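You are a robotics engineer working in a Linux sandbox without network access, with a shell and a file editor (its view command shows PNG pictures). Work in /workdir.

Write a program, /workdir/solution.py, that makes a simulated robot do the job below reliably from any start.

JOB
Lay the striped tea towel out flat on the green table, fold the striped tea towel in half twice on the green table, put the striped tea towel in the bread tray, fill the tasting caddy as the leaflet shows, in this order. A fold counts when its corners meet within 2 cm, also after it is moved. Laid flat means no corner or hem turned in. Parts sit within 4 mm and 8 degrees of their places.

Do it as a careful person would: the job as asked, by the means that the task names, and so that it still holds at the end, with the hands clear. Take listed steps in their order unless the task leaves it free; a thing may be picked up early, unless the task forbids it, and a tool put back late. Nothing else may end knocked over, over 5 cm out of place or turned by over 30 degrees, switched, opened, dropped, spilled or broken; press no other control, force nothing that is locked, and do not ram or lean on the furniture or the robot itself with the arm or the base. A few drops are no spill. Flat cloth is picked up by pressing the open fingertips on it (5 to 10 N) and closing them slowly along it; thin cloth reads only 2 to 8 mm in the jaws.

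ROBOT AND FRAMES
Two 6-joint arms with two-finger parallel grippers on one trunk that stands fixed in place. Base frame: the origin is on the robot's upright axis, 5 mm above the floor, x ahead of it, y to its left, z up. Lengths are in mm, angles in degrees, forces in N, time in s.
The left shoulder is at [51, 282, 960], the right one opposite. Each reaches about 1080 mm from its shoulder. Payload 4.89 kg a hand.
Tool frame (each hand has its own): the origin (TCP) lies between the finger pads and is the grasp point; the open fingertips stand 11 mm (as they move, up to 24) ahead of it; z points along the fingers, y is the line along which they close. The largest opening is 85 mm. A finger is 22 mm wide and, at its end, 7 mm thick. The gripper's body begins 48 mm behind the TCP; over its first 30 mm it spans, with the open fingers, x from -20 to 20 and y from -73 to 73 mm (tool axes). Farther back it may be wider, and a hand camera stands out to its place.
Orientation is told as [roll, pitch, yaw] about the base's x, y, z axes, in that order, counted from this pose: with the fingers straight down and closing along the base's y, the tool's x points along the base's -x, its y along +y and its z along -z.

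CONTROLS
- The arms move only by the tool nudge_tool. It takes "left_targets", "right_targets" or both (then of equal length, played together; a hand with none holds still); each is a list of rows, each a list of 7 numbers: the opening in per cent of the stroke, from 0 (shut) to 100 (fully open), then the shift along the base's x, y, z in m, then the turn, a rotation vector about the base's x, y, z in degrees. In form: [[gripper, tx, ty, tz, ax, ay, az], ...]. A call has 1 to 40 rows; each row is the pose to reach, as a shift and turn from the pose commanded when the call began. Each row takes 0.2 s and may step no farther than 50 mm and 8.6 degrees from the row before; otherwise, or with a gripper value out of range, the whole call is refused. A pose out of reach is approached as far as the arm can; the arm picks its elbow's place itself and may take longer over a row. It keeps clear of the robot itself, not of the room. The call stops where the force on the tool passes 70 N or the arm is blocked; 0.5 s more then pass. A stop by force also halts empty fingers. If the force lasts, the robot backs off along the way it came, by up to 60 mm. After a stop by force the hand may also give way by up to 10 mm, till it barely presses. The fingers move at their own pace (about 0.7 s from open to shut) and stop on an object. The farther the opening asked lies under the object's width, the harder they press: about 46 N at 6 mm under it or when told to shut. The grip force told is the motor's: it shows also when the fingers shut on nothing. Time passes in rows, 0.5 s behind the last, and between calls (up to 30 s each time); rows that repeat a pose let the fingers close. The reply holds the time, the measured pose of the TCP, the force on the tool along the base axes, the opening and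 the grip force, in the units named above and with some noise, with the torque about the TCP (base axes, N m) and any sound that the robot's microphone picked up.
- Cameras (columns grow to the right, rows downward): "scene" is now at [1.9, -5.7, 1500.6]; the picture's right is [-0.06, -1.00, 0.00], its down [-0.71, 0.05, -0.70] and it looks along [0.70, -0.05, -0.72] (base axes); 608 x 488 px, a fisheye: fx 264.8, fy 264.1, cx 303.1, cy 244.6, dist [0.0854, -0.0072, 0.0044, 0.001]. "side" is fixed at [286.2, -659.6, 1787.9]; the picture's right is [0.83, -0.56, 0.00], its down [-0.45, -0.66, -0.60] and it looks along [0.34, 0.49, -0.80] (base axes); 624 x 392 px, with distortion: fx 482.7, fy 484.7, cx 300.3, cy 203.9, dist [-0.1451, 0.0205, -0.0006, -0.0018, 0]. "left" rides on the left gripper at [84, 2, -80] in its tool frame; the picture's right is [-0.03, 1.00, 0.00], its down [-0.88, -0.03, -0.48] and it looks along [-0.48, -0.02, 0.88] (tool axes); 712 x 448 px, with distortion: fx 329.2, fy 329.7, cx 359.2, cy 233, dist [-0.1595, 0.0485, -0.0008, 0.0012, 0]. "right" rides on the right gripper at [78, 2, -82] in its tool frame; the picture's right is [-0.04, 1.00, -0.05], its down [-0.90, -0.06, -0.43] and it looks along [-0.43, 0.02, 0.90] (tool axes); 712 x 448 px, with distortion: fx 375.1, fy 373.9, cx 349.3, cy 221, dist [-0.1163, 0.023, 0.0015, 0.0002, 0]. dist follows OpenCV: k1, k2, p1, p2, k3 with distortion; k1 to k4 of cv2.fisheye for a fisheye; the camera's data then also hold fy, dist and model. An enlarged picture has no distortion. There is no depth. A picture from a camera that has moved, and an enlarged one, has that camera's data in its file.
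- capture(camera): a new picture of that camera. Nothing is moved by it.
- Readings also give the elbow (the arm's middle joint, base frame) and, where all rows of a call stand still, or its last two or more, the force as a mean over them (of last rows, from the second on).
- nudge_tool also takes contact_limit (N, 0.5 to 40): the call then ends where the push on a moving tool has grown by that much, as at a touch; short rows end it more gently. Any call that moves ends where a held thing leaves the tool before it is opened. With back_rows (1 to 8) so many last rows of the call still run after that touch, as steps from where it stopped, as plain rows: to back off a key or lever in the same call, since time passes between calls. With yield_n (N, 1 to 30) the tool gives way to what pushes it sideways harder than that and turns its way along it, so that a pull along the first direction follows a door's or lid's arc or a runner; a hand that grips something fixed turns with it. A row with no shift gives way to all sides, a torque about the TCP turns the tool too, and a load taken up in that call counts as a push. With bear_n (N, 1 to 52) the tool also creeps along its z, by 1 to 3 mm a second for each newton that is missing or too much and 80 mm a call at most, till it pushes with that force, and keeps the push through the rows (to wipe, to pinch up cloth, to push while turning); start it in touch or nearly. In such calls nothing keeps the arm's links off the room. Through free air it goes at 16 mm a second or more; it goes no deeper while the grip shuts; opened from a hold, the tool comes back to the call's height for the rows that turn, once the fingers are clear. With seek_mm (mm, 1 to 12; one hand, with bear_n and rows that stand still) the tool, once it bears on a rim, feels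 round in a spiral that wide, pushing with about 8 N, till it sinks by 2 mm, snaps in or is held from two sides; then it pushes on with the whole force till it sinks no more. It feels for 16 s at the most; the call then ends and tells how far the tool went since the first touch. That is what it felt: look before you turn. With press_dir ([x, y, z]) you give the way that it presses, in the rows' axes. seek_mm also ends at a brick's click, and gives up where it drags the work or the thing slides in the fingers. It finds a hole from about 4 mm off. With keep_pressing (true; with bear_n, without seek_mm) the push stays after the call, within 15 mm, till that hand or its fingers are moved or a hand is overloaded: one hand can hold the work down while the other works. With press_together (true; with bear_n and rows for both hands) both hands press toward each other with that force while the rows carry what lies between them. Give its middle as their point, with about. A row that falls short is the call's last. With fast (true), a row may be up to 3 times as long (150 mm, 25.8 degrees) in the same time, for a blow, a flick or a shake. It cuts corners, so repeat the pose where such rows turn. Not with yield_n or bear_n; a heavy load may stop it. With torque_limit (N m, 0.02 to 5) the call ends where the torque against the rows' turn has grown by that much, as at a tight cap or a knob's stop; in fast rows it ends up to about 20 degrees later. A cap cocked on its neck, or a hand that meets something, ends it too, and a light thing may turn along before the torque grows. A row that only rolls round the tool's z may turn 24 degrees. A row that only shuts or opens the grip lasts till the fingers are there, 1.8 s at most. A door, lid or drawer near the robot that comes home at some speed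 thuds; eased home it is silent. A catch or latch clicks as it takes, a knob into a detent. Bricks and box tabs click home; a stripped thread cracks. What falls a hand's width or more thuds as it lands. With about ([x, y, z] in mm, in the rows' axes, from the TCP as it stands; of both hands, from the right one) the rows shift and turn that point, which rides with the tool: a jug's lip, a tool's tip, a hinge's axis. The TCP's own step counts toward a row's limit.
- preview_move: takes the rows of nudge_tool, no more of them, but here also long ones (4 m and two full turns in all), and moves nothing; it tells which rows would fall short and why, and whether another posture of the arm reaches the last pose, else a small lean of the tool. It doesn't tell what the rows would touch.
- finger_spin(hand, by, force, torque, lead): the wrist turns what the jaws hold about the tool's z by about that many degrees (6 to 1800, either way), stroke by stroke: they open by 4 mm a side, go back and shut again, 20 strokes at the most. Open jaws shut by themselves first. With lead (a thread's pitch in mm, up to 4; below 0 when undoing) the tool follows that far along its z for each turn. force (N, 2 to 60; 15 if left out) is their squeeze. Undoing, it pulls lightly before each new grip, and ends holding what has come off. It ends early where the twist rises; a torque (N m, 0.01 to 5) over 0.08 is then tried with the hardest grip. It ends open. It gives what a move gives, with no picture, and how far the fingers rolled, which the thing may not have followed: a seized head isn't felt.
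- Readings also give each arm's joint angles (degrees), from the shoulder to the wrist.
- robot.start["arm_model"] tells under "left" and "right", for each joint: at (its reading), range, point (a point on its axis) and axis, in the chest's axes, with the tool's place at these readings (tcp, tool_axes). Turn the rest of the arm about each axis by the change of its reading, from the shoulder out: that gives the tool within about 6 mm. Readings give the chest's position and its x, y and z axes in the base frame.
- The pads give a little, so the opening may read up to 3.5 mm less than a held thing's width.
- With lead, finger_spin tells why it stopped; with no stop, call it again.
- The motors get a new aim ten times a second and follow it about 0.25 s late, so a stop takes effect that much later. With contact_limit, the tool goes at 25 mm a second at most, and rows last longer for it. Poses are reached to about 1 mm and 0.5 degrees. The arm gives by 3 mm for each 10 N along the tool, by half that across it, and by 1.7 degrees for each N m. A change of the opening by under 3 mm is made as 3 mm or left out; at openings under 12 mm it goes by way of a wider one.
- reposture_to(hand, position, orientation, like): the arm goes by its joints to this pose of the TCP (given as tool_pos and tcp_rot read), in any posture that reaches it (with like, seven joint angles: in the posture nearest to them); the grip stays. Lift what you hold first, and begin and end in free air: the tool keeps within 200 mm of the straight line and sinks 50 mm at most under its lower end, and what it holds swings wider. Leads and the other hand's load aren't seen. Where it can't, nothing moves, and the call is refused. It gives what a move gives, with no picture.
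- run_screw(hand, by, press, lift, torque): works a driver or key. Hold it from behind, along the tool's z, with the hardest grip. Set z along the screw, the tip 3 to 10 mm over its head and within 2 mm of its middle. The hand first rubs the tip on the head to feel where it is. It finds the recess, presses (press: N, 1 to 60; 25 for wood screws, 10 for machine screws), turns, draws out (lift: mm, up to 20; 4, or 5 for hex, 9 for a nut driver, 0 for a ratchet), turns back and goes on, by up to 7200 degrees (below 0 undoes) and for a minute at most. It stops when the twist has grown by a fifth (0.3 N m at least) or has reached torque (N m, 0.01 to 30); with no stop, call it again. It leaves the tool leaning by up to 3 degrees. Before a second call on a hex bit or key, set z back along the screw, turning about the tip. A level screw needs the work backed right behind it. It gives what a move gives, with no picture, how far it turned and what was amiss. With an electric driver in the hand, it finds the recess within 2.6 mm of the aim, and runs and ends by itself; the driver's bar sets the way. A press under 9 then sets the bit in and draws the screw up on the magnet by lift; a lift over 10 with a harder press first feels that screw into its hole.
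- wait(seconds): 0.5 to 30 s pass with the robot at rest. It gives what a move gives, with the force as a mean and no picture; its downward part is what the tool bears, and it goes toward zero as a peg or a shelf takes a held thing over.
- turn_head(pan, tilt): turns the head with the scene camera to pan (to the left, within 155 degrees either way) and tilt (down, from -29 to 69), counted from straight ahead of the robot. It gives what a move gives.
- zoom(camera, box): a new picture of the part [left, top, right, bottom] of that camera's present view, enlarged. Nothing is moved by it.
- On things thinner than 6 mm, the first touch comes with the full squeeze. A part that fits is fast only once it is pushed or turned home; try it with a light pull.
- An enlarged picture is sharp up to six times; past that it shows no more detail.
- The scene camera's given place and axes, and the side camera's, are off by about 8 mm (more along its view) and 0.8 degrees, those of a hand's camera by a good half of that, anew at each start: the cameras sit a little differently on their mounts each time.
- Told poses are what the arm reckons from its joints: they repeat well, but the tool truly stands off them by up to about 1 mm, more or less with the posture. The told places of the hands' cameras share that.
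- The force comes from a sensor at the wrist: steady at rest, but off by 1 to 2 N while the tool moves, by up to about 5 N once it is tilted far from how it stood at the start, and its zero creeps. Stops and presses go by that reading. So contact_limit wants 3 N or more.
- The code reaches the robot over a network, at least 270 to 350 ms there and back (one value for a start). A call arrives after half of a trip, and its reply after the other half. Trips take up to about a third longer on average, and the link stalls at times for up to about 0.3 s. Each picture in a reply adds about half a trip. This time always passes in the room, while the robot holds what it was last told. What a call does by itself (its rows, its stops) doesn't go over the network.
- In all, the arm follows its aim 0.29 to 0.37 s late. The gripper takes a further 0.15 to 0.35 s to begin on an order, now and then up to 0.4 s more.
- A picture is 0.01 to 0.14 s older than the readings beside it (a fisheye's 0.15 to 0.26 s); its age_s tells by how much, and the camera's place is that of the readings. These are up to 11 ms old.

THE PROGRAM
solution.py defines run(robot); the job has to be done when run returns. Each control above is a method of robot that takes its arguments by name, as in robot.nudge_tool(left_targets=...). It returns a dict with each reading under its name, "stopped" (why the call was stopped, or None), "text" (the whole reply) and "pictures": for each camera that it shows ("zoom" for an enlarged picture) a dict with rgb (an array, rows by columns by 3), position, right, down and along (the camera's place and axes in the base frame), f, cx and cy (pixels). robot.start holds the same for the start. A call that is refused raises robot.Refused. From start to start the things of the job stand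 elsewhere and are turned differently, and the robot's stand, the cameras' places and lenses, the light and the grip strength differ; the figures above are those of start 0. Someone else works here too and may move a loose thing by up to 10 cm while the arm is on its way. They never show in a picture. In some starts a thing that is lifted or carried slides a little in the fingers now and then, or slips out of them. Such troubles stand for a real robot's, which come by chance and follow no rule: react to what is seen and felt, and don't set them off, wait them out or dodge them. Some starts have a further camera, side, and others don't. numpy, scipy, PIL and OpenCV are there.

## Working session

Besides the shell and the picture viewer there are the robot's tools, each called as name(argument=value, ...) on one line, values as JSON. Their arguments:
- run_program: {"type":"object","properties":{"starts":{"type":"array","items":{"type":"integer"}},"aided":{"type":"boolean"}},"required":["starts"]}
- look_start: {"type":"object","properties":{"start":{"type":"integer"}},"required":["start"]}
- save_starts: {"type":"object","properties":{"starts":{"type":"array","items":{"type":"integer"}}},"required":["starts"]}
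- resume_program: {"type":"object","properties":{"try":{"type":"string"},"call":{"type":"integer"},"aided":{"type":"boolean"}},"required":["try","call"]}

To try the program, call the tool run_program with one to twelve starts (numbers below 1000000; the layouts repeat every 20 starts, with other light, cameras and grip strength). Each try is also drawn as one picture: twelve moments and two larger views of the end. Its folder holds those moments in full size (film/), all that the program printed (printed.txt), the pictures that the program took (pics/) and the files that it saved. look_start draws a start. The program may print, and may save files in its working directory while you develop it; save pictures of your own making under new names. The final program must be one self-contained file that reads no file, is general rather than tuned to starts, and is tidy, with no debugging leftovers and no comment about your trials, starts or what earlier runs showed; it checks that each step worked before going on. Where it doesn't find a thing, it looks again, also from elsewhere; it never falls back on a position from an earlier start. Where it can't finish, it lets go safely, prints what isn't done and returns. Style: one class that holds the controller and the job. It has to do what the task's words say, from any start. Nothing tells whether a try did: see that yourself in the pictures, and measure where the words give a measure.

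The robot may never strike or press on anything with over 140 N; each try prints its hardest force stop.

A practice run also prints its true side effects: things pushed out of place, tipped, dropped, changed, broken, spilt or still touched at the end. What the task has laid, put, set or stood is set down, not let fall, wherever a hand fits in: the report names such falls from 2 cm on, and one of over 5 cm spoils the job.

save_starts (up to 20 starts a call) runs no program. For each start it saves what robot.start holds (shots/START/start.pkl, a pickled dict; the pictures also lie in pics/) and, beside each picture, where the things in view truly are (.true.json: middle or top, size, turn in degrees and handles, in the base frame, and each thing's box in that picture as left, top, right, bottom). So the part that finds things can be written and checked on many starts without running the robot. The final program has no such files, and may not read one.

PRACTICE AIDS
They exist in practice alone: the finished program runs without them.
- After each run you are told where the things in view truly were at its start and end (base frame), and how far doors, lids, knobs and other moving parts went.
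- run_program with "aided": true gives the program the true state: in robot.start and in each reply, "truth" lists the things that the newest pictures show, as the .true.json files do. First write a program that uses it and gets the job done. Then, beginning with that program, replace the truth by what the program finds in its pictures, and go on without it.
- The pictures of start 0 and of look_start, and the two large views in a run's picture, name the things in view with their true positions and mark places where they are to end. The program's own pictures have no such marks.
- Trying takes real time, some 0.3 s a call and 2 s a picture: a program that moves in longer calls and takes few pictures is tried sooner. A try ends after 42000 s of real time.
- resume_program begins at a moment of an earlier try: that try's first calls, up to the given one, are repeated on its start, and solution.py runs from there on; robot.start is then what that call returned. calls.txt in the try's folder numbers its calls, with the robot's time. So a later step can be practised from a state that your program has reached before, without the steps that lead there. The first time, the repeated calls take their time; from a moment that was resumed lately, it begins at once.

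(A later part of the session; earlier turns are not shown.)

```bash
cd /workdir; cat src/p_parts.py src/z_run.py; cat dj.py exp.py dev.py
```

```text
    # ------------------------------------------------------------ jars and pots

    def part_grip(self, part, foot, axes, opening, lift=0.0, place=None):
        """The waypoint at which the pads lie on the upper half of a part."""
        place = part["place"] if place is None else place
        pads = at(place, self.floor + foot + lift + PART_HEIGHT[part["kind"]] * self.scale - 10)
        return pads - 10 * axes[:, 2], axes, opening

    def plan_carry(self, part, goal, foot, extra=0.0):
        """The hand and its axes for taking a part and for setting it down upright, with room at both ends."""
        room = self.room_map(np.maximum(self.relief(self.others(part)), extra))
        width, plans = 36 * self.scale, []
        for hand, lean in itertools.product(("right", "left"), (0, 10, -10, 18, -18, 25, -25, -32, -38)):
            ends = []
            for place, level, opening, wish in ((part["place"], part["foot"], width + 14, 12),
                                                (goal, foot, width + 8, 7)):
                choices = [(-1e3, None)]
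                for spin in range(-150, 151, 10) if lean >= 0 else (*range(110, 171, 10), *range(-170, -109, 10)):
                    yaw = self.outward(hand, place) + SIDE[hand] * 9 + spin
                    grip = self.part_grip(part, level, attitude(yaw, lean, yaw), opening, place=place)
                    if min(self.slack(hand, grip[0] + lift * UP, grip[1]) for lift in (0, 90)) > 6:
                        free = self.clearance(room, self.balls(hand, *grip))
                        choices.append((min(free - wish, 0) - 0.02 * abs(spin), grip[1]))
                ends.append(max(choices, key=lambda choice: choice[0]))
            plans.append((ends[0][0] + ends[1][0] - 0.15 * abs(lean), hand, ends[0][1], ends[1][1]))
            if plans[-1][0] > -3:
                break
        merit, *plan = max(plans, key=lambda p: p[0])
        if merit < -100:
            raise Trouble(f"the {part['kind']} part is out of reach")
        return plan

    def spot_part(self, part, view):
        """Search a view for a part around its place and note where it stands; tell whether it was found."""
        found = [p for p in self.sightings([view], part["place"] - 175, part["place"] + 175)
                 if p["kind"] == part["kind"] and all(dist(p["place"], other["place"]) > 25 for other in self.others(part))]
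        if found:
            part.update(found[0])
            self.centre(part, view)
        return bool(found)

    def centre(self, part, view):
        """Note a part's exact place; tell whether the view shows it there."""
        place = centre_part(view, part, self.floor, self.scale)
        if place is not None:
            part["place"] = place
        return place is not None

    def swing(self, hand, goal, height=130.0, **options):
        """Travel with one hand while the other one rests."""
        self.retire(OTHER[hand])
        return self.travel({hand: goal}, height, **options)

    def take_part(self, part, goal, foot, extra):
        """Find a part anew and grip it; tell the hand and its axes for setting it down, or None."""
        if not any(self.spot_part(part, self.look_at(part, *side, 5, 12)) for side in ((0, 270), (50, 340), (-50, 380))):
            return None
        opening = 36 * self.scale + 14
        hand, axes, end_axes = self.plan_carry(part, goal, foot, extra)
        if (self.swing(hand, self.part_grip(part, part["foot"], axes, opening, 42), settle=1)
                and self.centre(part, self.look(hand))
                and self.grasp(hand, self.part_grip(part, part["foot"], axes, opening)[0], 36 * self.scale)):
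            return hand, end_axes
        return None

    def holds_part(self, hand):
        return self.gap(hand) > 36 * self.scale - 5 > self.opening[hand]

    def release_part(self, hand):
        self.move({hand: [(None, None, max(36 * self.scale, self.gap(hand)) + 8)]}, settle=1)
        self.move({hand: [(self.aim[hand][0] + 60 * UP, None, None)]}, speed=120)

    def headroom(self, hand, part, place, extra):
        """How high over the table a held part has to be to clear what stands on its way to a place."""
        heights = cv2.dilate(np.maximum(self.relief(self.others(part)), extra), disc(48 / CELL))
        return np.clip(heights[self.cell_of(np.linspace(self.aim[hand][0][:2], place[:2], 40))].max() + 14, 42, 85)

    def set_down(self, hand, part, place, foot, axes, extra):
        """Carry a held part to a place and lower it; tell whether it stands there."""
        lift = self.headroom(hand, part, place, extra) - foot
        over, near, seat, deep = (self.part_grip(part, foot, axes, None, up, place) for up in (lift, foot + 8, 0, -14))
        if not self.swing(hand, over, over[0][2] - self.floor, speed=140, settle=1) or not self.holds_part(hand):
            return False
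        if foot and self.bare_cells([self.look(hand)], self.cells)[0][shrink(self.under_caddy(), 3)].mean() > 0.06:
            return False
        self.move({hand: [near]}, speed=60)
        for limit in (5, 7):
            if self.pose(hand)[0][2] > seat[0][2] + 2.5:
                self.move({hand: [deep]}, speed=15, contact_limit=limit)
                self.debug("touch", self.pose(hand)[0][2] - seat[0][2])
        if foot and self.pose(hand)[0][2] > seat[0][2] + 6:
            self.move({hand: [(None, None, None)]}, settle=2, bear_n=8, seek_mm=5, press_dir=[0, 0, -1])
        return self.holds_part(hand) and abs(self.pose(hand)[0][2] - seat[0][2]) < (6 if foot else 12)

    def carry_part(self, part, goal, foot=0.0, extra=0.0):
        """Move a part to a place on the table, or into a socket whose floor is at foot; tell whether it got there."""
        self.fumbled = part["kind"]
        taken = self.take_part(part, goal, foot, extra)
        if taken is None:
            return False
        hand, axes = taken
        home = part["place"], part["foot"], self.aim[hand][1]
        there = self.set_down(hand, part, goal, foot, axes, extra)
        if there:
            self.fumbled = None
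            part.update(place=np.array(goal), foot=foot)
        if there or self.holds_part(hand) and self.set_down(hand, part, *home, extra):
            self.release_part(hand)
        else:
            self.lower_part(hand)
        return there

    def others(self, part):
        return [other for other in self.parts if other is not part]

    def nearer(self, place):
        return "right" if self.on_table(place)[1] < 100 else "left"

    def look_at(self, part, yaw, height, back, off):
        """Look at a part with the nearer hand, from a side that is counted from the arm's direction."""
        hand = self.nearer(part["place"])
        yaw += self.outward(hand, part["place"])
        self.swing(hand, self.vantage(hand, part["place"], yaw, height, back, off), settle=1)
        return self.look(hand)

    def grasp(self, hand, position, width):
        """Lower the open fingers round a part and close them; where that fails, rise again. Tell whether it held."""
        opening = self.opening[hand]
        if self.move({hand: [(position + up * UP, None, None) for up in (30, 0)]}, speed=50, contact_limit=6):
            self.move({hand: [(None, None, 36 * self.scale - 7)]}, settle=2)
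            if abs(self.gap(hand) - width) < 4.5 and self.state[hand + "_gripper_force"] > 5:
                return True
            self.move({hand: [(None, None, opening)]})
        self.move({hand: [(position + 70 * UP, None, None)]})
        return False

    # ------------------------------------------------------------ parts that have fallen over

    def locate(self, part, views, region):
        """Search a region for a part in any pose; note its place and whether it has fallen, and tell its pose or None."""
        free = region & self.top & ~grow((self.leaflet > 0) | self.covers(*self.tray), 15 / CELL)
        places = [other["place"] for other in self.others(part)]
        for place in places:
            free &= np.linalg.norm(self.cells - place, axis=-1) > 28
        pose = find_pose(views, part["kind"], self.cells, free, places, self.floor, self.scale)
        if pose is not None:
            part.update(place=pose[:2], fallen=pose[4] < 65,
                        foot=SOCKET_FLOOR * self.scale * self.under_caddy()[self.cell_of(pose)])
        return pose

    def inspect(self, part):
        """Look at a part from three sides; tell its pose if it is there and has fallen."""
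        views = [self.look_at(part, yaw, 280, 0, 30) for yaw in (-90, 0, 90)]
        if part["kind"] == "pot" and any(self.spot_part(part, view) for view in views):
            return None
        radius = 120 if part["fallen"] else 45
        pose = self.locate(part, views, np.linalg.norm(self.cells - part["place"], axis=-1) < radius)
        if pose is None and part["fallen"]:
            self.parts = self.others(part)
        return pose if part["fallen"] else None

    def note_fallen(self, views):
        """Search the views for missing parts, and make sure that those of a kind that was fumbled are upright."""
        for kind, count in PART_COUNT.items():
            for _ in range(count - sum(part["kind"] == kind for part in self.parts)):
                part = {"kind": kind}
                if self.locate(part, views, self.top) is not None:
                    self.parts.append(part)
        for part in self.parts:
            if part["kind"] == self.fumbled and not part["fallen"]:
                self.inspect(part)
        self.fumbled = None

    def leeway(self, room, hand, position, axes, opening):
        """The clearance of a hand at a pose, up to 10 mm; far below zero where the arm cannot work there."""
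        twist = self.wrist_yaw(hand, position, axes) - self.straight(hand, position, axes)
        if min(self.slack(hand, position + lift * UP, axes) for lift in (0, 90)) < 6 or abs(twist) > 165:
            return -1e3
        return min(self.clearance(room, self.balls(hand, position, axes, opening)), 10.0)

    def free_place(self, room):
        """A place well within the table where there is room to tip a part upright."""
        def merit(place):
            hand = self.nearer(place)
            outward = self.outward(hand, place)
            position = at(place + 12 * heading(outward), self.floor + 35)
            start, end = ([self.leeway(room, hand, position, attitude(outward + spin, lean, outward + spin), 70.0)
                           for spin in spins] for lean, spins in ((30, (90, -90)), (-60, TIP_SPINS)))
            return (min(*start, max(end)) + 0.1 * min(room[0][self.cell_of(place)], 120)
                    - 0.01 * dist(place, self.spot(150, min(self.bed, 40))))

        bare = shrink(self.top, 65 / CELL) & ~self.covers(*self.tray)
        return max(self.cells[::10, ::10][bare[::10, ::10]], key=merit)

    def plan_righting(self, part, pose, extra):
        """The hand, the width and the two tool poses with which to bring a fallen part to a free place.

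        Given room, leaning fingers take it by its wall and tip it upright. Otherwise they take it by its wall or
        by its ends and lay it crosswise to the arm, where both its ends can be seen.
        """
        room = self.room_map(np.maximum(self.relief(self.others(part)), extra))
        goal = self.free_place(room)
        outward, end_outward = (self.outward(self.nearer(place), place) for place in (pose, goal))
        axis, length, plans = part_axis(pose), PART_HEIGHT[part["kind"]] * self.scale, []
        ways = [(quarter, lean, 0, spin) for quarter in range(0, 4, 1 if abs(pose[4]) < 30 else 2)
                for lean in (0, 12, 25, -12, -25, -38) for spin in ((0,) if quarter % 2 else (90, -90))]
        if pose[4] < -65 or pose[2] < self.floor + 25 and abs(wrap(pose[3] - outward, 180)) > 50:
            ways += [(2, 30, 90, spin) for spin in TIP_SPINS]
        for hand, (quarter, lean, tip, spin) in itertools.product(HANDS, ways):
            yaw, end_yaw = (pose[3] if pose[4] > -65 else outward + 90) + 90 * quarter, end_outward + spin
            axes, end_axes = attitude(yaw, lean, yaw), attitude(end_yaw, lean - tip, end_yaw)
            offset, change = 6 * UP + (6 * axis if tip else 0) - 10 * axes[:, 2], end_axes @ axes.T
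            height = abs(change[2] @ axis) * length / 2 + np.linalg.norm(change[:2] @ axis) * 18 * self.scale
            ends = (pose[:3] + offset, axes), (at(goal, self.floor + height) + change @ offset, end_axes)
            width = length if quarter % 2 else 36 * self.scale
            cost = 0.1 * abs(lean) + 2 * (quarter % 2) + 0.5 * SIDE[hand] - 0.06 * tip
            plans.append((min(self.leeway(room, hand, *end, width + 16) for end in ends) - cost, hand, width, *ends))
        merit, *plan = max(plans, key=lambda p: p[0])
        if merit < -100:
            raise Trouble(f"the {part['kind']} part has rolled out of reach")
        return plan

    def stand_up(self, extra=0.0):
        """If a part has fallen over, stand it upright at a free place; tell whether there was one."""
        part = next((part for part in self.parts if part["fallen"]), None)
        for _ in range(4 if part else 0):
            pose = self.inspect(part)
            if pose is None:
                break
            hand, width, (position, axes), (goal, end_axes) = self.plan_righting(part, pose, extra)
            if self.swing(hand, (position + 50 * UP, axes, width + 16), settle=1) and self.grasp(hand, position, width):
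                height = self.headroom(hand, part, goal, extra) + 36
                self.swing(hand, (goal + 18 * UP, end_axes, None), height, speed=140, settle=2)
                part["place"] = self.pose(hand)[0][:2]
                self.lower_part(hand)
        return part is not None

    def lower_part(self, hand):
        """Lower a held part till it touches, and let it go."""
        if self.holds_part(hand):
            self.move({hand: [(at(self.aim[hand][0], self.floor + 15), None, None)]}, speed=15, contact_limit=5)
        self.release_part(hand)


def run(robot):
    TeaTable(robot).work()
"""dev subclass with logging"""
from core import *
from dev import *
def towel_img(j,t,C=None):
    P=grid(t['low'],t['low']+659.5); S=[sample(v,at(P,j.floor+NAP)) for v in t['views']]
    w=np.array([s[1]+1e-3 for s in S])[...,None]; im=((np.array([s[0] for s in S])*w).sum(0)/w.sum(0)).astype(np.uint8)
    im=np.ascontiguousarray(im)
    for p in (outline(t['mask']).astype(int)[::3] if t['mask'].any() else []): im[p[1],p[0]]=(255,255,0)
    for c in t['tips']:
        if c['likeness']>.25:
            q=(c['point']-t['low']).astype(int); cv2.line(im,tuple(q),tuple((q+30*heading(c['short'])).astype(int)),(255,0,255),1)
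            cv2.putText(im,f"{c['likeness']*100:.0f}",tuple((q+-22*heading(c['inward'])+[-14,5]).astype(int)),0,.45,(0,0,0),1)
    if C is not None:
        for k,p in enumerate(C):
            q=(p[:2]-t['low']).astype(int); cv2.circle(im,tuple(q),3,(0,0,255),-1); cv2.putText(im,str(k),tuple(q+4),0,.45,(0,0,255),1)
< truncated lines 263-314 >
....nsee+=1; cv2.imwrite(f'see{j.nsee:02d}_{name}{h[0]}.png',j.robot.capture(camera=h)['pictures'][h]['rgb'][100:,130:580,::-1])
    if j.C() is not None: j.robot.log('TC',name,tc(j))
def fold(j,starts,ends,inset=8.,side=30.,tilt=45.,beyond=0.,drop=10.,pics=True):
    ways=[unit(e-s) for s,e in zip(starts,ends)]
    holds=take(j,starts,ways,inset,side)
    tracks={}
    for (hand,hold),end,other,way in zip(holds.items(),ends,ends[::-1],ways):
        goal=np.array([*end+(beyond-inset)*way+side*unit(other-end),drop,hold[3],*-tilt*way])
        narrow=np.r_[10*unit(other-end),0,0,0,0]
        rise=dist(goal[:2],hold[:2])*np.eye(6)[2]
        tracks[hand]=[hold+share*(goal-hold)+height*rise+narrow*(share<1) for share,height in ((0.06,0.08),(0.5,0.47),(0.92,0.08),(1,0))]
    j.lead({h:tracks[h][:2] for h in HANDS},speed=90); j.debug('up')
    j.lead({h:tracks[h][2:] for h in HANDS},speed=90,settle=1); j.debug('down')
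    if pics: snap(j,'down',['left'])
    j.let_go(HANDS)
    return True

def take(j,starts,ways,inset,side,turnby=0):
    spots=[(s+inset*w+side*unit(o-s),bearing(w)+turnby) for s,o,w in zip(starts,starts[::-1],ways)]
    holds=j.plan_pinch(spots,strict=3); j.robot.log('HOLDS',short(holds))
    j.hover(holds); j.pinch(holds); j.robot.log('NOTE gaps',[j.gap(h) for h in holds])
    for h,w in zip(holds,ways):
        if not j.has_cloth(h):
            holds[h][:2]+=6*w; j.pinch({h:holds[h]}); j.robot.log('NOTE again',h,j.gap(h))
    assert len(j.holders())==2
    return holds
def jaws(j,name,h):
    p,R=j.pose(h); j.nsee+=1
    if not hasattr(j,'jawpx'): j.jawpx={}
    if h not in j.jawpx: j.jawpx[h]=project(j.look(h),p+20*R[:,2])
    c=j.jawpx[h]; b=np.r_[c-[130,120],c+[130,100]].astype(int).tolist()
    cv2.imwrite(f'see{j.nsee:02d}_{name}{h[0]}.png',j.robot.zoom(camera=h,box=b)['pictures']['zoom']['rgb'][::-1,::-1,::-1])
    j.robot.log('TC',name,h,j.gap(h),j.state[h+'_gripper_force'],tc(j) if j.C() is not None else None)
def call_of(run,name): return pickle.load(open(f'/workdir/runs/{run}/state_{name}.pkl','rb'))['ncall']
def scoop(j,tips,d=28.,op=40.,strict=3,hands=HANDS):
    """tips: [(point, inward bearing)]"""
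    spots=[(p+(d-op/2)*heading(b),b+90) for p,b in tips]
    if len(tips)==2: spots=[(s,y if heading(y)@(o[0]-s)>0 else y+180) for (s,y),o in zip(spots,spots[::-1])]
    holds=j.plan_pinch(spots,hands,strict=strict); j.robot.log('HOLDS',short(holds))
    j.hover(holds)
    j.move({h:[j.waypoint(holds[h]+[0,0,z,0,0,0],op) for z in (50,14)] for h in holds},speed=120)
    rows={h:[(*j.aim[h],op)]*6+[(j.aim[h][0]+at(heading(b),0)*op/2*s,j.aim[h][1],op*(1-o)) for s,o in ((0,.2),(.2,.4),(.4,.6),(.6,1),(.85,1),(1,1),(1,1))] for h,(p,b) in zip(holds,tips)}
    j.play(rows,bear_n=7,press_dir=[0,0,-1]); j.robot.log('NOTE gaps',[j.gap(h) for h in holds],[short(j.hold(h)) for h in holds])
    return {h:j.hold(h) for h in holds}
def release(j,outs,op=22.,sweep=38.):
    j.move({h:[(None,None,op)] for h in outs},settle=1)
    j.lead({h:[j.hold(h)+[*sweep*o,6,0,0,0],j.hold(h)+[*(sweep+5)*o,80,0,0,0]] for h,o in outs.items()},speed=70)
def fold2(j,starts,ends,alpha=45.,d=28.,tilt=20.,drop=8.,beyond=0.,side=18.):
    ways=[unit(e-s) for s,e in zip(starts,ends)]; hems=[unit(o-s) for s,o in zip(starts,starts[::-1])]
    c,s_=heading(alpha); off=side*(1-alpha/45)
    holds=scoop(j,[(s+off*u,bearing(c*w+s_*u)) for s,w,u in zip(starts,ways,hems)],d)
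    j.robot.capture(camera='left'); j.robot.log('TC scooped',tc(j))
    assert len(j.holders())==2
    tracks={}; outs={}
    for (hand,hold),end,other,w,u in zip(holds.items(),ends,ends[::-1],ways,hems):
        u2=unit(other-end); outs[hand]=c*w-s_*u2
        yaw=hold[3]+wrap(bearing(outs[hand])-bearing(c*w+s_*u))
        goal=np.array([*end+beyond*w+off*u2-(d-4)*outs[hand],drop,yaw,*-tilt*w])
        narrow=np.r_[4*u2,0,0,0,0]; rise=dist(goal[:2],hold[:2])*np.eye(6)[2]
        tracks[hand]=[hold+share*(goal-hold)+height*rise+narrow*(share<1) for share,height in ((0.06,0.08),(0.5,0.48),(0.92,0.08),(1,0))]
    j.lead({h:tracks[h][:2] for h in HANDS},speed=90); j.debug('up')
    j.lead({h:tracks[h][2:] for h in HANDS},speed=90,settle=1)
    for h in HANDS: jaws(j,'down',h)
    release(j,outs)
def shift_tray(j,v):
    mid,ang,l,w=j.tray; u=unit(v); q=placed(u,0.,-ang); t=1/np.max(abs(q)/(np.array([l,w])/2))
    R=attitude(j.ahead)
    j.swing('left',j.fingertips(mid+(t-55)*u,16,R,0.0))
    j.move({'left':[j.fingertips(mid+(t-24)*u+v,16,R,0.0)]},speed=50,settle=2); j.robot.log('NOTE tray',j.force('left'))
    j.move({'left':[j.fingertips(mid+(t-34)*u+v,130,R,0.0)]})
    j.tray=(mid+v,ang,l,w)
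def halve(j,a,b,hang,depth,inset=22.):
    u=unit(b-a); spots=[(a+inset*u,bearing(u)),(b-inset*u,bearing(-u))]; span=dist(a,b)-2*inset
    holds=j.plan_pinch(spots,strict=3); j.robot.log('HOLDS',short(holds))
    j.hover(holds); j.pinch(holds); j.robot.log('NOTE gaps',[j.gap(h) for h in holds])
    for k in range(2):
      for h,w in zip(holds,(u,-u)):
        if not j.has_cloth(h):
            jaws(j,'miss',h); holds[h][:2]+=4*w; j.pinch({h:holds[h]}); j.robot.log('NOTE again',h,j.gap(h))
    assert len(j.holders())==2
    for h in HANDS: jaws(j,'pinch',h)
    span=dist(*(holds[h][:2] for h in HANDS))
    mid=(a+b)/2; line=bearing(holds['left'][:2]-holds['right'][:2]); spin=wrap(j.ahead+90-line)
    def H(h,m,z,s): return np.array([*m+SIDE[h]*span/2*heading(line+s*spin),z,holds[h][3]+s*spin,0,0])
    def go(*S,**o): j.lead({h:[H(h,*s) for s in S] for h in HANDS},**o)
    go((mid,hang+50,0),speed=80,settle=1); j.debug('up')
    out=j.spot(-45,j.bed)
    go(*[(mid+s*(out-mid),hang+50,s) for s in (.25,.5,.75,1)],(out,70,1),speed=110,settle=2)
    go((j.spot(40,j.bed),45,1),(j.spot(depth-30,j.bed),25,1),(j.spot(depth,j.bed),6,1),speed=90,settle=1); j.debug('laid')
    j.let_go(HANDS,26.)
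def poise(j,places,z=12):
    """shut fingers over places"""
    j.move({h:[(None,None,0.0)] for h in places})
    H={h:np.array([*p,z,j.hold(h)[3],0,0]) for h,p in places.items()}
    j.lead({h:[raised(j.hold(h),max(0,60-j.hold(h)[2])),raised(H[h],50),H[h]] for h in H},speed=180)
def rub(j,shifts,N=5,n=4,**o):
    j.play({h:[(j.aim[h][0]+at(v,0)*s,j.aim[h][1],0.0) for s in [0]*6+list(np.linspace(0,1,n+1))+[1]] for h,v in shifts.items()},bear_n=N,press_dir=[0,0,-1],**o)
def lift(j,hands=HANDS): j.move({h:[(j.aim[h][0]+50*UP,None,None)] for h in hands},speed=120)
def measure(j,depth=210):
    t=j.see_towel(depth); Q=j.corners_of(t); cr=Q[0]+Q[3]-Q[1]-Q[2]; w=Q[2]+Q[3]-Q[0]-Q[1]
    j.robot.log('NOTE quad',j.on_table(Q).round().tolist(),'L,W',round(np.hypot(*w)/2),round(np.hypot(*cr)/2),'shear',round(wrap(bearing(w)+90-bearing(cr),180),1))
    return t,Q
def closeup(j,h,p,yaw,name,height=170,back=15,off=45,size=55):
    j.swing(h,j.vantage(h,p,yaw,height,back,off),settle=1)
    v=j.look(h,at(p+size*ring(8),j.floor+5)); j.nsee+=1
    cv2.imwrite(f'see{j.nsee:02d}_{name}.png',v['rgb'][::-1,::-1,::-1]); j.robot.log('TC',name,tc(j)); return v
def scoop2(j,tips,d=30.,op=46.,hands=HANDS,N=8):
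    spots=[(p+(d-op/2)*heading(b),b+90) for p,b in tips]
    if len(tips)==2: spots=[(s,y if heading(y)@(o[0]-s)>0 else y+180) for (s,y),o in zip(spots,spots[::-1])]
    holds=j.plan_pinch(spots,hands,strict=3); j.robot.log('HOLDS',short(holds))
    j.hover(holds)
    j.move({h:[j.waypoint(holds[h]+[0,0,z,0,0,0],op) for z in (50,18)] for h in holds},speed=120)
    rows={h:[(*j.aim[h],op)]*7+[(j.aim[h][0]+at(heading(b),0)*(op-6)/2*s,j.aim[h][1],op*(1-o)) for s,o in ((.17,.15),(.35,.3),(.52,.45),(.7,.6),(1,1),(1,1),(1,1))] for h,(p,b) in zip(holds,tips)}
    j.play(rows,bear_n=N,press_dir=[0,0,-1]); j.debug('scooped')
    return {h:j.hold(h) for h in holds}
def sweep(j,Q,k,lift=7.0,far=82,hold=0):
    c=Q[k]; hand='left' if k in(0,3) else 'right'; hem=unit(Q[k^1]-c); side=unit(Q[3-k]-c); way=-unit(hem+side)
    places={hand:c-70*way,OTHER[hand]:c+190*hem+70*side}
    j.move({hand:[(None,None,0.0)],OTHER[hand]:[(None,None,24.0)]})
    H={h:np.array([*p,13,j.hold(h)[3],0,0]) for h,p in places.items()}
    j.lead({h:[raised(H[h],50),H[h]] for h in H},speed=180)
    j.move({h:[(None,None,None)] for h in HANDS},settle=7,bear_n=9,press_dir=[0,0,-1])
    H={h:j.hold(h) for h in HANDS}; j.robot.log('NOTE',short(H))
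    j.lead({hand:[raised(H[hand],lift),H[hand]+[*far*way,lift,0,0,0]],OTHER[hand]:[raised(H[OTHER[hand]],-2.5)]*2},speed=40,settle=1)
    if hold:
        j.move({hand:[(None,None,None)]},settle=6,bear_n=15,press_dir=[0,0,-1],keep_pressing=True); j.robot.wait(seconds=hold); j.robot.capture(camera=hand); j.robot.log('TC pressed',tc(j))
    j.move({h:[(j.aim[h][0]+40*UP,None,None),(j.aim[h][0]+60*UP,None,14.)] for h in HANDS},speed=120)
"""development helpers: recorder, loader"""
import pickle,glob,json,time,os,sys,cv2,numpy as np
def load_core():
    ns={}
    for f in sorted(glob.glob('/workdir/src/*.py')): pass
    src=''.join(open(f).read() for f in sorted(glob.glob('/workdir/src/*.py')))
    open('/workdir/core.py','w').write(src)
class Rec:
    def __init__(s,robot):
        s._r=robot; s.start=dict(robot.start); s.Refused=robot.Refused; s.n=0; s.t0=time.time()
        if 'arm_model' not in s.start: s.start['arm_model']=pickle.load(open('/workdir/shots/0/start.pkl','rb'))['arm_model']
        s.truth=s.start.get('truth'); s.f=open('log.txt','a'); s.npic=0
        if 'left_tool_pos' not in s.start: s.start.update(robot.wait(seconds=0.5)); s.n+=1
        if not all(h in s.start.get('pictures',{}) for h in ('left','right')):
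            s.start['pictures']={h:robot.capture(camera=h)['pictures'][h] for h in ('left','right')}; s.n+=2
    def log(s,*a):
        with np.printoptions(precision=1,suppress=True,linewidth=200): print(*a,file=s.f,flush=True)
    def thing(s,name): return [t for t in s.truth if name in t['name']]
    def __getattr__(s,name):
        def call(**kw):
            t=time.time(); r=getattr(s._r,name)(**kw); s.n+=1
            if r.get('truth'): s.truth=r['truth']
            m=f"#{s.n} {name} t={r.get('clock')} real={time.time()-s.t0:.0f}"
            if name=='nudge_tool':
                for h in ('left','right'):
                    if h+'_targets' in kw: m+=f" {h[0].upper()}[{len(kw[h+'_targets'])}] {r[h+'_tool_pos']} {[round(x) for x in r[h+'_tcp_rot']]} F{r[h+'_wrist_force']} g{r[h+'_finger_gap']}"
                m+=' '+str({k:v for k,v in kw.items() if 'targets' not in k} or '')
                if r['stopped']: m+=' STOP '+r['stopped'][:90]
                extra=[l for l in r['text'].split('\n') if not l.startswith(('left_','right_','clock','chest','head','left joints','right joints')) and l.strip() and l not in (r['stopped'] or '')]
                if extra and not r['stopped']: m+=' TXT '+' | '.join(extra)[:200]
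            elif name in('capture','zoom'):
                m+=f" {kw['camera']} pic{s.npic}"; s.npic+=1
                if r.get('truth') and s.thing('towel'): T=s.thing('towel')[0]; m+=f" TRUE {np.array(T['own_corners']).astype(int).tolist()} open {T['lies_open']} top {T['top_z']}"
            s.log(m)
            with open('replies.pkl','ab') as f: pickle.dump((name,kw,{**r,'pictures':{c:{**p,'rgb':cv2.imencode('.png',p['rgb'],[cv2.IMWRITE_PNG_COMPRESSION,1])[1]} for c,p in r.get('pictures',{}).items()}}),f)
            return r
        return call
def pics(run):
    out=[]
    for f in sorted(glob.glob(run+'/pics/*.png'),key=lambda f:int(os.path.basename(f).split('_')[0])):
        if os.path.basename(f).startswith('000'): continue
        out.append(f)
    return out
def pic(f):
    p=json.load(open(f[:-4]+'.json')); p['rgb']=cv2.imread(f)[...,::-1].copy(); return p
def replies(run):
    out=[]
    with open(run+'/replies.pkl','rb') as f:
        while True:
            try: out.append(pickle.load(f))
            except EOFError: return out
def sheet(name,ims,cols,rgb=True):
    H=max(i.shape[0] for i in ims); W=max(i.shape[1] for i in ims)
    ims=[np.dstack([i]*3) if i.ndim==2 else i for i in ims]
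    ims=[np.pad(i,((0,H-i.shape[0]+2),(0,W-i.shape[1]+2),(0,0))) for i in ims]
    ims+=[ims[0]*0]*(-len(ims)%cols)
    im=np.vstack([np.hstack(ims[i:i+cols]) for i in range(0,len(ims),cols)]).astype(np.uint8)
    cv2.imwrite(name,im[...,::-1] if rgb else im)
def label(im,t,p=(4,16)):
    im=np.ascontiguousarray(im); cv2.putText(im,str(t),p,0,.55,(255,0,255),2); return im
def offline(cls=None):
    import core,types
    st=pickle.load(open('/workdir/shots/0/start.pkl','rb'))
    return (cls or core.TeaTable)(types.SimpleNamespace(start=st,log=lambda *a:None))
def sub(f,a,b,n=1):
    p=glob.glob(f'/workdir/src/{f}*.py')[0]; s=open(p).read(); assert s.count(a)>=1 and (n==0 or s.count(a)==n),(f,a,s.count(a)); open(p,'w').write(s.replace(a,b)); load_core()
def redef(f,code):
    """replace (or append) the functions given in code in src file f"""
    import re
    p=glob.glob(f'/workdir/src/{f}*.py')[0]; s=open(p).read()
    ind=re.search(r'^( *)def ',code,re.M).group(1)
    for part in re.split(rf'^(?={ind}def )',code,flags=re.M):
        if not part.strip(): continue
        name=re.match(r' *def (\w+)',part).group(1); part=part.rstrip('\n')+'\n'
        m=re.search(rf'^{ind}def {name}\(.*\n(?:\n*{ind}    .*\n)*',s,re.M)
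        s=s[:m.start()]+part+s[m.end():] if m else s+('\n' if ind else '\n\n')+part
    open(p,'w').write(s); load_core()
def undef(f,*names):
    import re
    p=glob.glob(f'/workdir/src/{f}*.py')[0]; s=open(p).read()
    for name in names:
        m=re.search(rf'(?<=\n)\n+^( {{0,4}})def {name}\(.*\n(?:\n*\1    .*\n)*',s,re.M); s=s[:m.start()]+s[m.end():]
    open(p,'w').write(s); load_core()

def decode(r): return {**r,'pictures':{c:{**p,'rgb':cv2.imdecode(p['rgb'],1)} for c,p in r['pictures'].items()}}
def save(j,name):
    pickle.dump({**{k:v for k,v in j.__dict__.items() if k!='robot' and not callable(v)},'ncall':j.robot.n},open(f'state_{name}.pkl','wb')); j.robot.log('STATE',name,'call',j.robot.n)
def restore(j,run,name,live=True):
    d=pickle.load(open(f'/workdir/runs/{run}/state_{name}.pkl','rb'))
    if live: j.robot.n+=d['ncall']
    j.__dict__.update(d); return j
def startno(): return int(os.getcwd().split('start')[-1].split('_')[0])
def trace(cls,*names):
    for n in names:
        def w(self,*a,_f=getattr(cls,n),_n=n,**k):
            t=time.process_time(); r=_f(self,*a,**k); self.robot.log('>>',_n,str(short(a))[:420],'=',short(r),f'cpu {time.process_time()-t:.1f}'); return r
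        setattr(cls,n,w)
def short(x):
    if isinstance(x,dict): return {k:short(v) for k,v in x.items() if k not in('rgb',)} if 'rgb' not in x else 'view'
    if isinstance(x,(list,tuple)): return [short(v) for v in x]
    if isinstance(x,np.ndarray): return np.round(x.astype(float),1).tolist() if x.size<9 else 'arr'
    if isinstance(x,(float,np.floating)): return round(float(x),2)
    if isinstance(x,(np.bool_,np.integer)): return x.item()
    return x
if __name__=='__main__': load_core()
```

View /workdir/runs/074_start115/film.png

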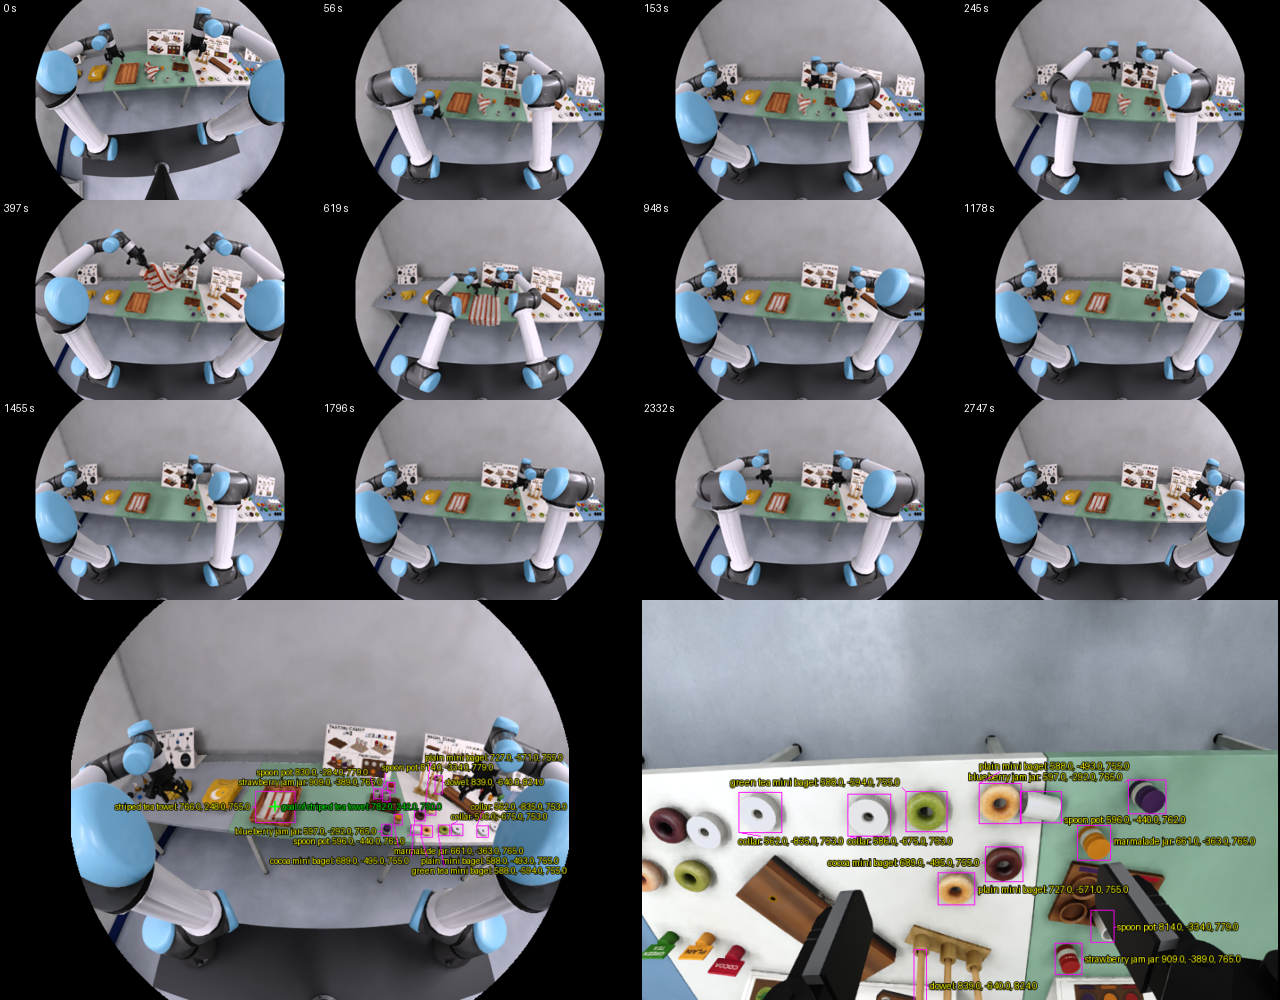

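```bash
cd /workdir; cat sheet.py; cat pmap.py; ls runs/074_start115; ls runs/074_start115/pics | grep png | tr '\n' ' '; head -c 3000 runs/074_start115/calls.txt
```

```text
import sys,os,glob,cv2,numpy as np
# sheet.py RUN lo hi [cam] -> v/a.png
run,lo,hi=sys.argv[1],int(sys.argv[2]),int(sys.argv[3])
cam=sys.argv[4] if len(sys.argv)>4 else ''
fs=[(int(os.path.basename(f).split('_')[0]),f) for f in glob.glob(f'runs/{run}/pics/*{cam}.png')]
fs=sorted(x for x in fs if lo<=x[0]<=hi)
if len(sys.argv)<=4:
    nums={n for n,_ in fs}
    fs=[x for x in fs if not ('right' in x[1] and x[0]-1 in nums)]
W,H=356,224
cols=5 if len(fs)>12 else 3
if cols==3: W,H=534,336
ims=[]
for n,f in fs:
    im=cv2.resize(cv2.imread(f),(W,H),interpolation=cv2.INTER_AREA)
    cv2.putText(im,os.path.basename(f)[:-4],(4,16),0,0.55,(0,255,255),2)
    ims.append(im)
while len(ims)%cols: ims.append(np.zeros((H,W,3),np.uint8))
cv2.imwrite('v/a.png',np.vstack([np.hstack(ims[i:i+cols]) for i in range(0,len(ims),cols)]))
print(len(fs))
import sys,glob,os
def pmap(run):
    calls=[int(l.split()[0]) for l in open(f'runs/{run}/calls.txt') if l.split()[-1] in('capture','zoom')]
    pics=sorted(int(os.path.basename(f).split('_')[0]) for f in glob.glob(f'runs/{run}/pics/*.png'))
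    pics=[p for p in pics if p>0]
    assert len(pics)==len(calls),(len(pics),len(calls))
    return dict(zip(pics,calls))
if __name__=='__main__':
    m=pmap(sys.argv[1]); print({int(p):m[int(p)] for p in sys.argv[2:]})
calls.txt
film
film.png
pics
printed.txt
solution.py
000_left.png 000_right.png 000_scene.png 000_side.png 003_scene.png 004_zoom.png 007_left.png 008_right.png 011_left.png 012_right.png 015_left.png 016_right.png 019_left.png 020_right.png 023_left.png 024_right.png 027_left.png 028_right.png 048_left.png 053_left.png 054_right.png 056_left.png 058_right.png 061_left.png 062_right.png 066_right.png 068_right.png 079_right.png 082_right.png 093_right.png 095_right.png 1000_right.png 1002_left.png 1003_right.png 1005_left.png 1006_right.png 1008_left.png 1009_right.png 1012_right.png 1014_right.png 1016_right.png 1019_right.png 1021_right.png 1023_right.png 1025_right.png 1027_right.png 1029_right.png 1031_right.png 1033_right.png 1035_right.png 1037_right.png 1039_left.png 1040_right.png 1042_left.png 1043_right.png 1045_left.png 1046_right.png 1048_left.png 1049_right.png 1051_left.png 1052_right.png 1055_right.png 1057_right.png 1059_right.png 1061_right.png 1063_right.png 1065_right.png 1067_right.png 106_left.png 1070_right.png 1072_right.png 1074_right.png 107_right.png 109_left.png 110_right.png 113_left.png 114_right.png 116_left.png 117_right.png 135_right.png 156_left.png 176_left.png 195_right.png 200_left.png 201_right.png 208_left.png 209_right.png 216_left.png 217_right.png 225_left.png 226_right.png 232_left.png 233_right.png 251_left.png 252_right.png 258_left.png 259_right.png 266_left.png 267_right.png 269_left.png 279_left.png 280_right.png 287_left.png 288_right.png 296_left.png 297_right.png 305_left.png 310_left.png 311_right.png 317_left.png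 318_right.png 327_left.png 328_right.png 338_right.png 341_right.png 346_left.png 349_right.png 351_right.png 353_right.png 358_right.png 364_right.png 366_right.png 368_right.png 372_right.png 378_right.png 380_right.png 383_right.png 390_left.png 391_right.png 393_left.png 394_right.png 396_left.png 397_right.png 399_left.png 400_right.png 402_left.png 403_right.png 407_right.png 409_right.png 411_right.png 413_right.png 415_right.png 417_right.png 419_right.png 421_right.png 423_right.png 426_right.png 428_right.png 430_right.png 432_right.png 434_left.png 435_right.png 437_left.png 438_right.png 440_left.png 441_right.png 443_left.png 444_right.png 446_left.png 447_right.png 451_right.png 453_right.png 455_right.png 457_right.png 459_right.png 461_right.png 463_right.png 465_right.png 467_right.png 469_right.png 472_right.png 474_right.png 476_right.png 478_left.png 479_right.png 481_left.png 482_right.png 484_left.png 485_right.png 487_left.png 488_right.png 490_left.png 491_right.png 494_right.png 496_right.png 499_right.png 501_right.png 503_right.png 505_right.png 507_right.png 509_right.png 511_right.png 513_right.png 515_right.png 517_right.png 519_right.png 522_left.png 523_right.png 525_left.png 526_right.png 528_left.png 529_right.png 531_left.png 532_right.png 534_left.png 535_right.png 538_right.png 540_right.png 542_right.png 544_right.png 546_right.png 548_right.png 551_right.png 553_right.png 555_right.png 557_right.png 559_right.png 561_right.png 563_right.png 565_left.png 566_right.png 568_left.png 569_right.png 571_left.png 572_right.png 574_left.png 575_right.png 577_left.png 578_right.png 582_right.png 584_right.png 586_right.png 588_right.png 590_right.png 592_right.png 594_right.png 596_right.png 598_right.png 600_right.png 602_right.png 604_right.png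 606_right.png 608_left.png 610_right.png 612_left.png 613_right.png 615_left.png 616_right.png 618_left.png 619_right.png 621_left.png 622_right.png 625_right.png 627_right.png 629_right.png 631_right.png 633_right.png 635_right.png 637_right.png 639_right.png 642_right.png 644_right.png 646_right.png 648_right.png 650_right.png 652_left.png 653_right.png 655_left.png 656_right.png 658_left.png 659_right.png 661_left.png 662_right.png 664_left.png 665_right.png 668_right.png 670_right.png 672_right.png 674_right.png 677_right.png 679_right.png 681_right.png 683_right.png 685_right.png 687_right.png 689_right.png 691_right.png 693_right.png 695_left.png 696_right.png 698_left.png 699_right.png 701_left.png 702_right.png 704_left.png 705_right.png 707_left.png 708_right.png 711_right.png 714_right.png 716_right.png 718_right.png 720_right.png 722_right.png 724_right.png 726_right.png 728_right.png 730_right.png 732_right.png 734_right.png 736_right.png 738_left.png 739_right.png 741_left.png 742_right.png 744_left.png 745_right.png 747_left.png 748_right.png 751_left.png 752_right.png 755_right.png 757_right.png 759_right.png 761_right.png 763_right.png 765_right.png 767_right.png 769_right.png 771_right.png 773_right.png 775_right.png 777_right.png 779_right.png 781_left.png 782_right.png 784_left.png 785_right.png 787_left.png 788_right.png 791_left.png 792_right.png 794_left.png 795_right.png 798_right.png 800_right.png 802_right.png 804_right.png 806_right.png 808_right.png 810_right.png 812_right.png 814_right.png 816_right.png 818_right.png 820_right.png 822_right.png 824_left.png 825_right.png 827_left.png 828_right.png 831_left.png 832_right.png 834_left.png 835_right.png 837_left.png 838_right.png 841_right.png 843_right.png 845_right.png 847_right.png 849_right.png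 851_right.png 853_right.png 855_right.png 857_right.png 859_right.png 861_right.png 863_right.png 865_right.png 867_left.png 868_right.png 870_left.png 871_right.png 874_left.png 875_right.png 877_left.png 878_right.png 880_left.png 881_right.png 884_right.png 886_right.png 888_right.png 890_right.png 892_right.png 894_right.png 896_right.png 898_right.png 900_right.png 902_right.png 904_right.png 906_right.png 908_right.png 910_left.png 911_right.png 913_left.png 914_right.png 916_left.png 917_right.png 920_left.png 921_right.png 923_left.png 924_right.png 927_right.png 929_right.png 931_right.png 933_right.png 935_right.png 937_right.png 939_right.png 941_right.png 943_right.png 945_right.png 947_right.png 949_right.png 951_right.png 953_left.png 954_right.png 956_left.png 957_right.png 959_left.png 960_right.png 962_left.png 963_right.png 965_left.png 966_right.png 970_right.png 972_right.png 974_right.png 976_right.png 978_right.png 980_right.png 982_right.png 984_right.png 986_right.png 988_right.png 990_right.png 992_right.png 994_right.png 996_left.png 997_right.png 999_left.png 1 2.9 s nudge_tool
2 4.5 s turn_head
3 4.9 s capture
4 5.5 s zoom
5 10.1 s nudge_tool
6 10.6 s capture
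7 11.2 s capture
8 16.3 s nudge_tool
9 16.7 s capture
10 17.3 s capture
11 21.3 s nudge_tool
12 21.7 s capture
13 22.4 s capture
14 28.7 s nudge_tool
15 29.1 s capture
16 29.8 s capture
17 34.8 s nudge_tool
18 35.2 s capture
19 35.8 s capture
20 40.8 s nudge_tool
21 41.2 s capture
22 41.8 s capture
23 56.0 s nudge_tool
24 60.4 s nudge_tool
25 61.7 s nudge_tool
26 64.8 s nudge_tool
27 69.9 s nudge_tool
28 74.6 s nudge_tool
29 76.0 s nudge_tool
30 79.9 s nudge_tool
31 86.1 s nudge_tool
32 88.9 s nudge_tool
33 94.3 s nudge_tool
34 114.3 s nudge_tool
35 114.8 s capture
36 116.7 s nudge_tool
37 119.5 s nudge_tool
38 124.7 s nudge_tool
39 125.2 s capture
40 125.8 s capture
41 130.9 s nudge_tool
42 131.3 s capture
43 131.9 s capture
44 142.1 s nudge_tool
45 142.5 s capture
46 143.2 s capture
47 148.9 s nudge_tool
48 153.0 s nudge_tool
49 153.6 s capture
50 157.1 s nudge_tool
51 157.4 s capture
52 160.4 s nudge_tool
53 163.2 s nudge_tool
54 167.8 s nudge_tool
55 170.1 s nudge_tool
56 172.0 s nudge_tool
57 173.9 s nudge_tool
58 175.6 s nudge_tool
59 178.6 s nudge_tool
60 179.0 s capture
61 181.6 s nudge_tool
62 182.1 s capture
63 185.0 s nudge_tool
64 187.8 s nudge_tool
65 192.0 s nudge_tool
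66 194.2 s nudge_tool
67 196.4 s nudge_tool
68 198.3 s nudge_tool
69 200.0 s nudge_tool
70 203.4 s nudge_tool
71 203.8 s capture
72 206.3 s nudge_tool
73 206.7 s capture
74 209.7 s nudge_tool
75 212.6 s nudge_tool
76 215.4 s nudge_tool
77 217.0 s nudge_tool
78 219.2 s nudge_tool
79 220.9 s nudge_tool
80 222.6 s nudge_tool
81 227.7 s nudge_tool
82 228.2 s capture
83 228.7 s capture
84 233.8 s nudge_tool
85 234.3 s capture
86 235.1 s capture
87 245.0 s nudge_tool
88 245.4 s capture
89 246.1 s capture
90 249.3 s nudge_tool
91 249.8 s capture
92 250.3 s capture
93 255.7 s nudge_tool
94 258.7 s nudge_tool
95 261.2 s nudge_tool
96 264.2 s nudge_tool
97 265.9 s nudge_tool
98 269.4 s nudge_tool
99 271.7 s nudge_tool
100 273.5 s nudge_tool
101 275.4 s nudge_tool
102 278.2 s nudge_tool
103 281.3 s nudge_tool
104 286.6 s nudge_tool
105 292.0 s nudge_tool
106 296.2 s nudge_tool
107 296.6 s capture
108 300.7 s nudge_tool
109 303.2 s nudge_tool
110 306.6 s nudge_tool
111 308.2 s nudge_tool
112 311.7 s nudge_tool
113 313.9 s nudge_tool
114 315.6 s nudge_tool
115 317.6 s nudge_tool
116 320.7 s nudge_tool
117 329.7 s nudge_tool
118 335.9 s nudge_tool
119 341.0 s nudge_tool
120 346.3 s nudge_tool
121 348.7 s nudge_tool
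122 351.1 s nudge_tool
123 353.7 s nudge_tool
124 359.3 s nudge_tool
125 359.7 s capture
126 366.9 s nudge_tool
127 369.4 s nudge_tool
128 373.7 s nudge_tool
129 375.4 s nudge_tool
130 378.9 s nudge_tool
131 381.3 s nudge_tool
132 382.9 s nudge_tool
133 384.8 s nudge_tool
134 387.6 s nudge_tool
135 396.6 s nudge_tool
136 401.1 s nudge_tool
137 406.4 s nudge_tool
138 412.5 s nudge_tool
139 414.2 s nudge_tool
140 416.8 s nudge_tool
141 421.8 s nudge_tool
142 422.2 s captu
```

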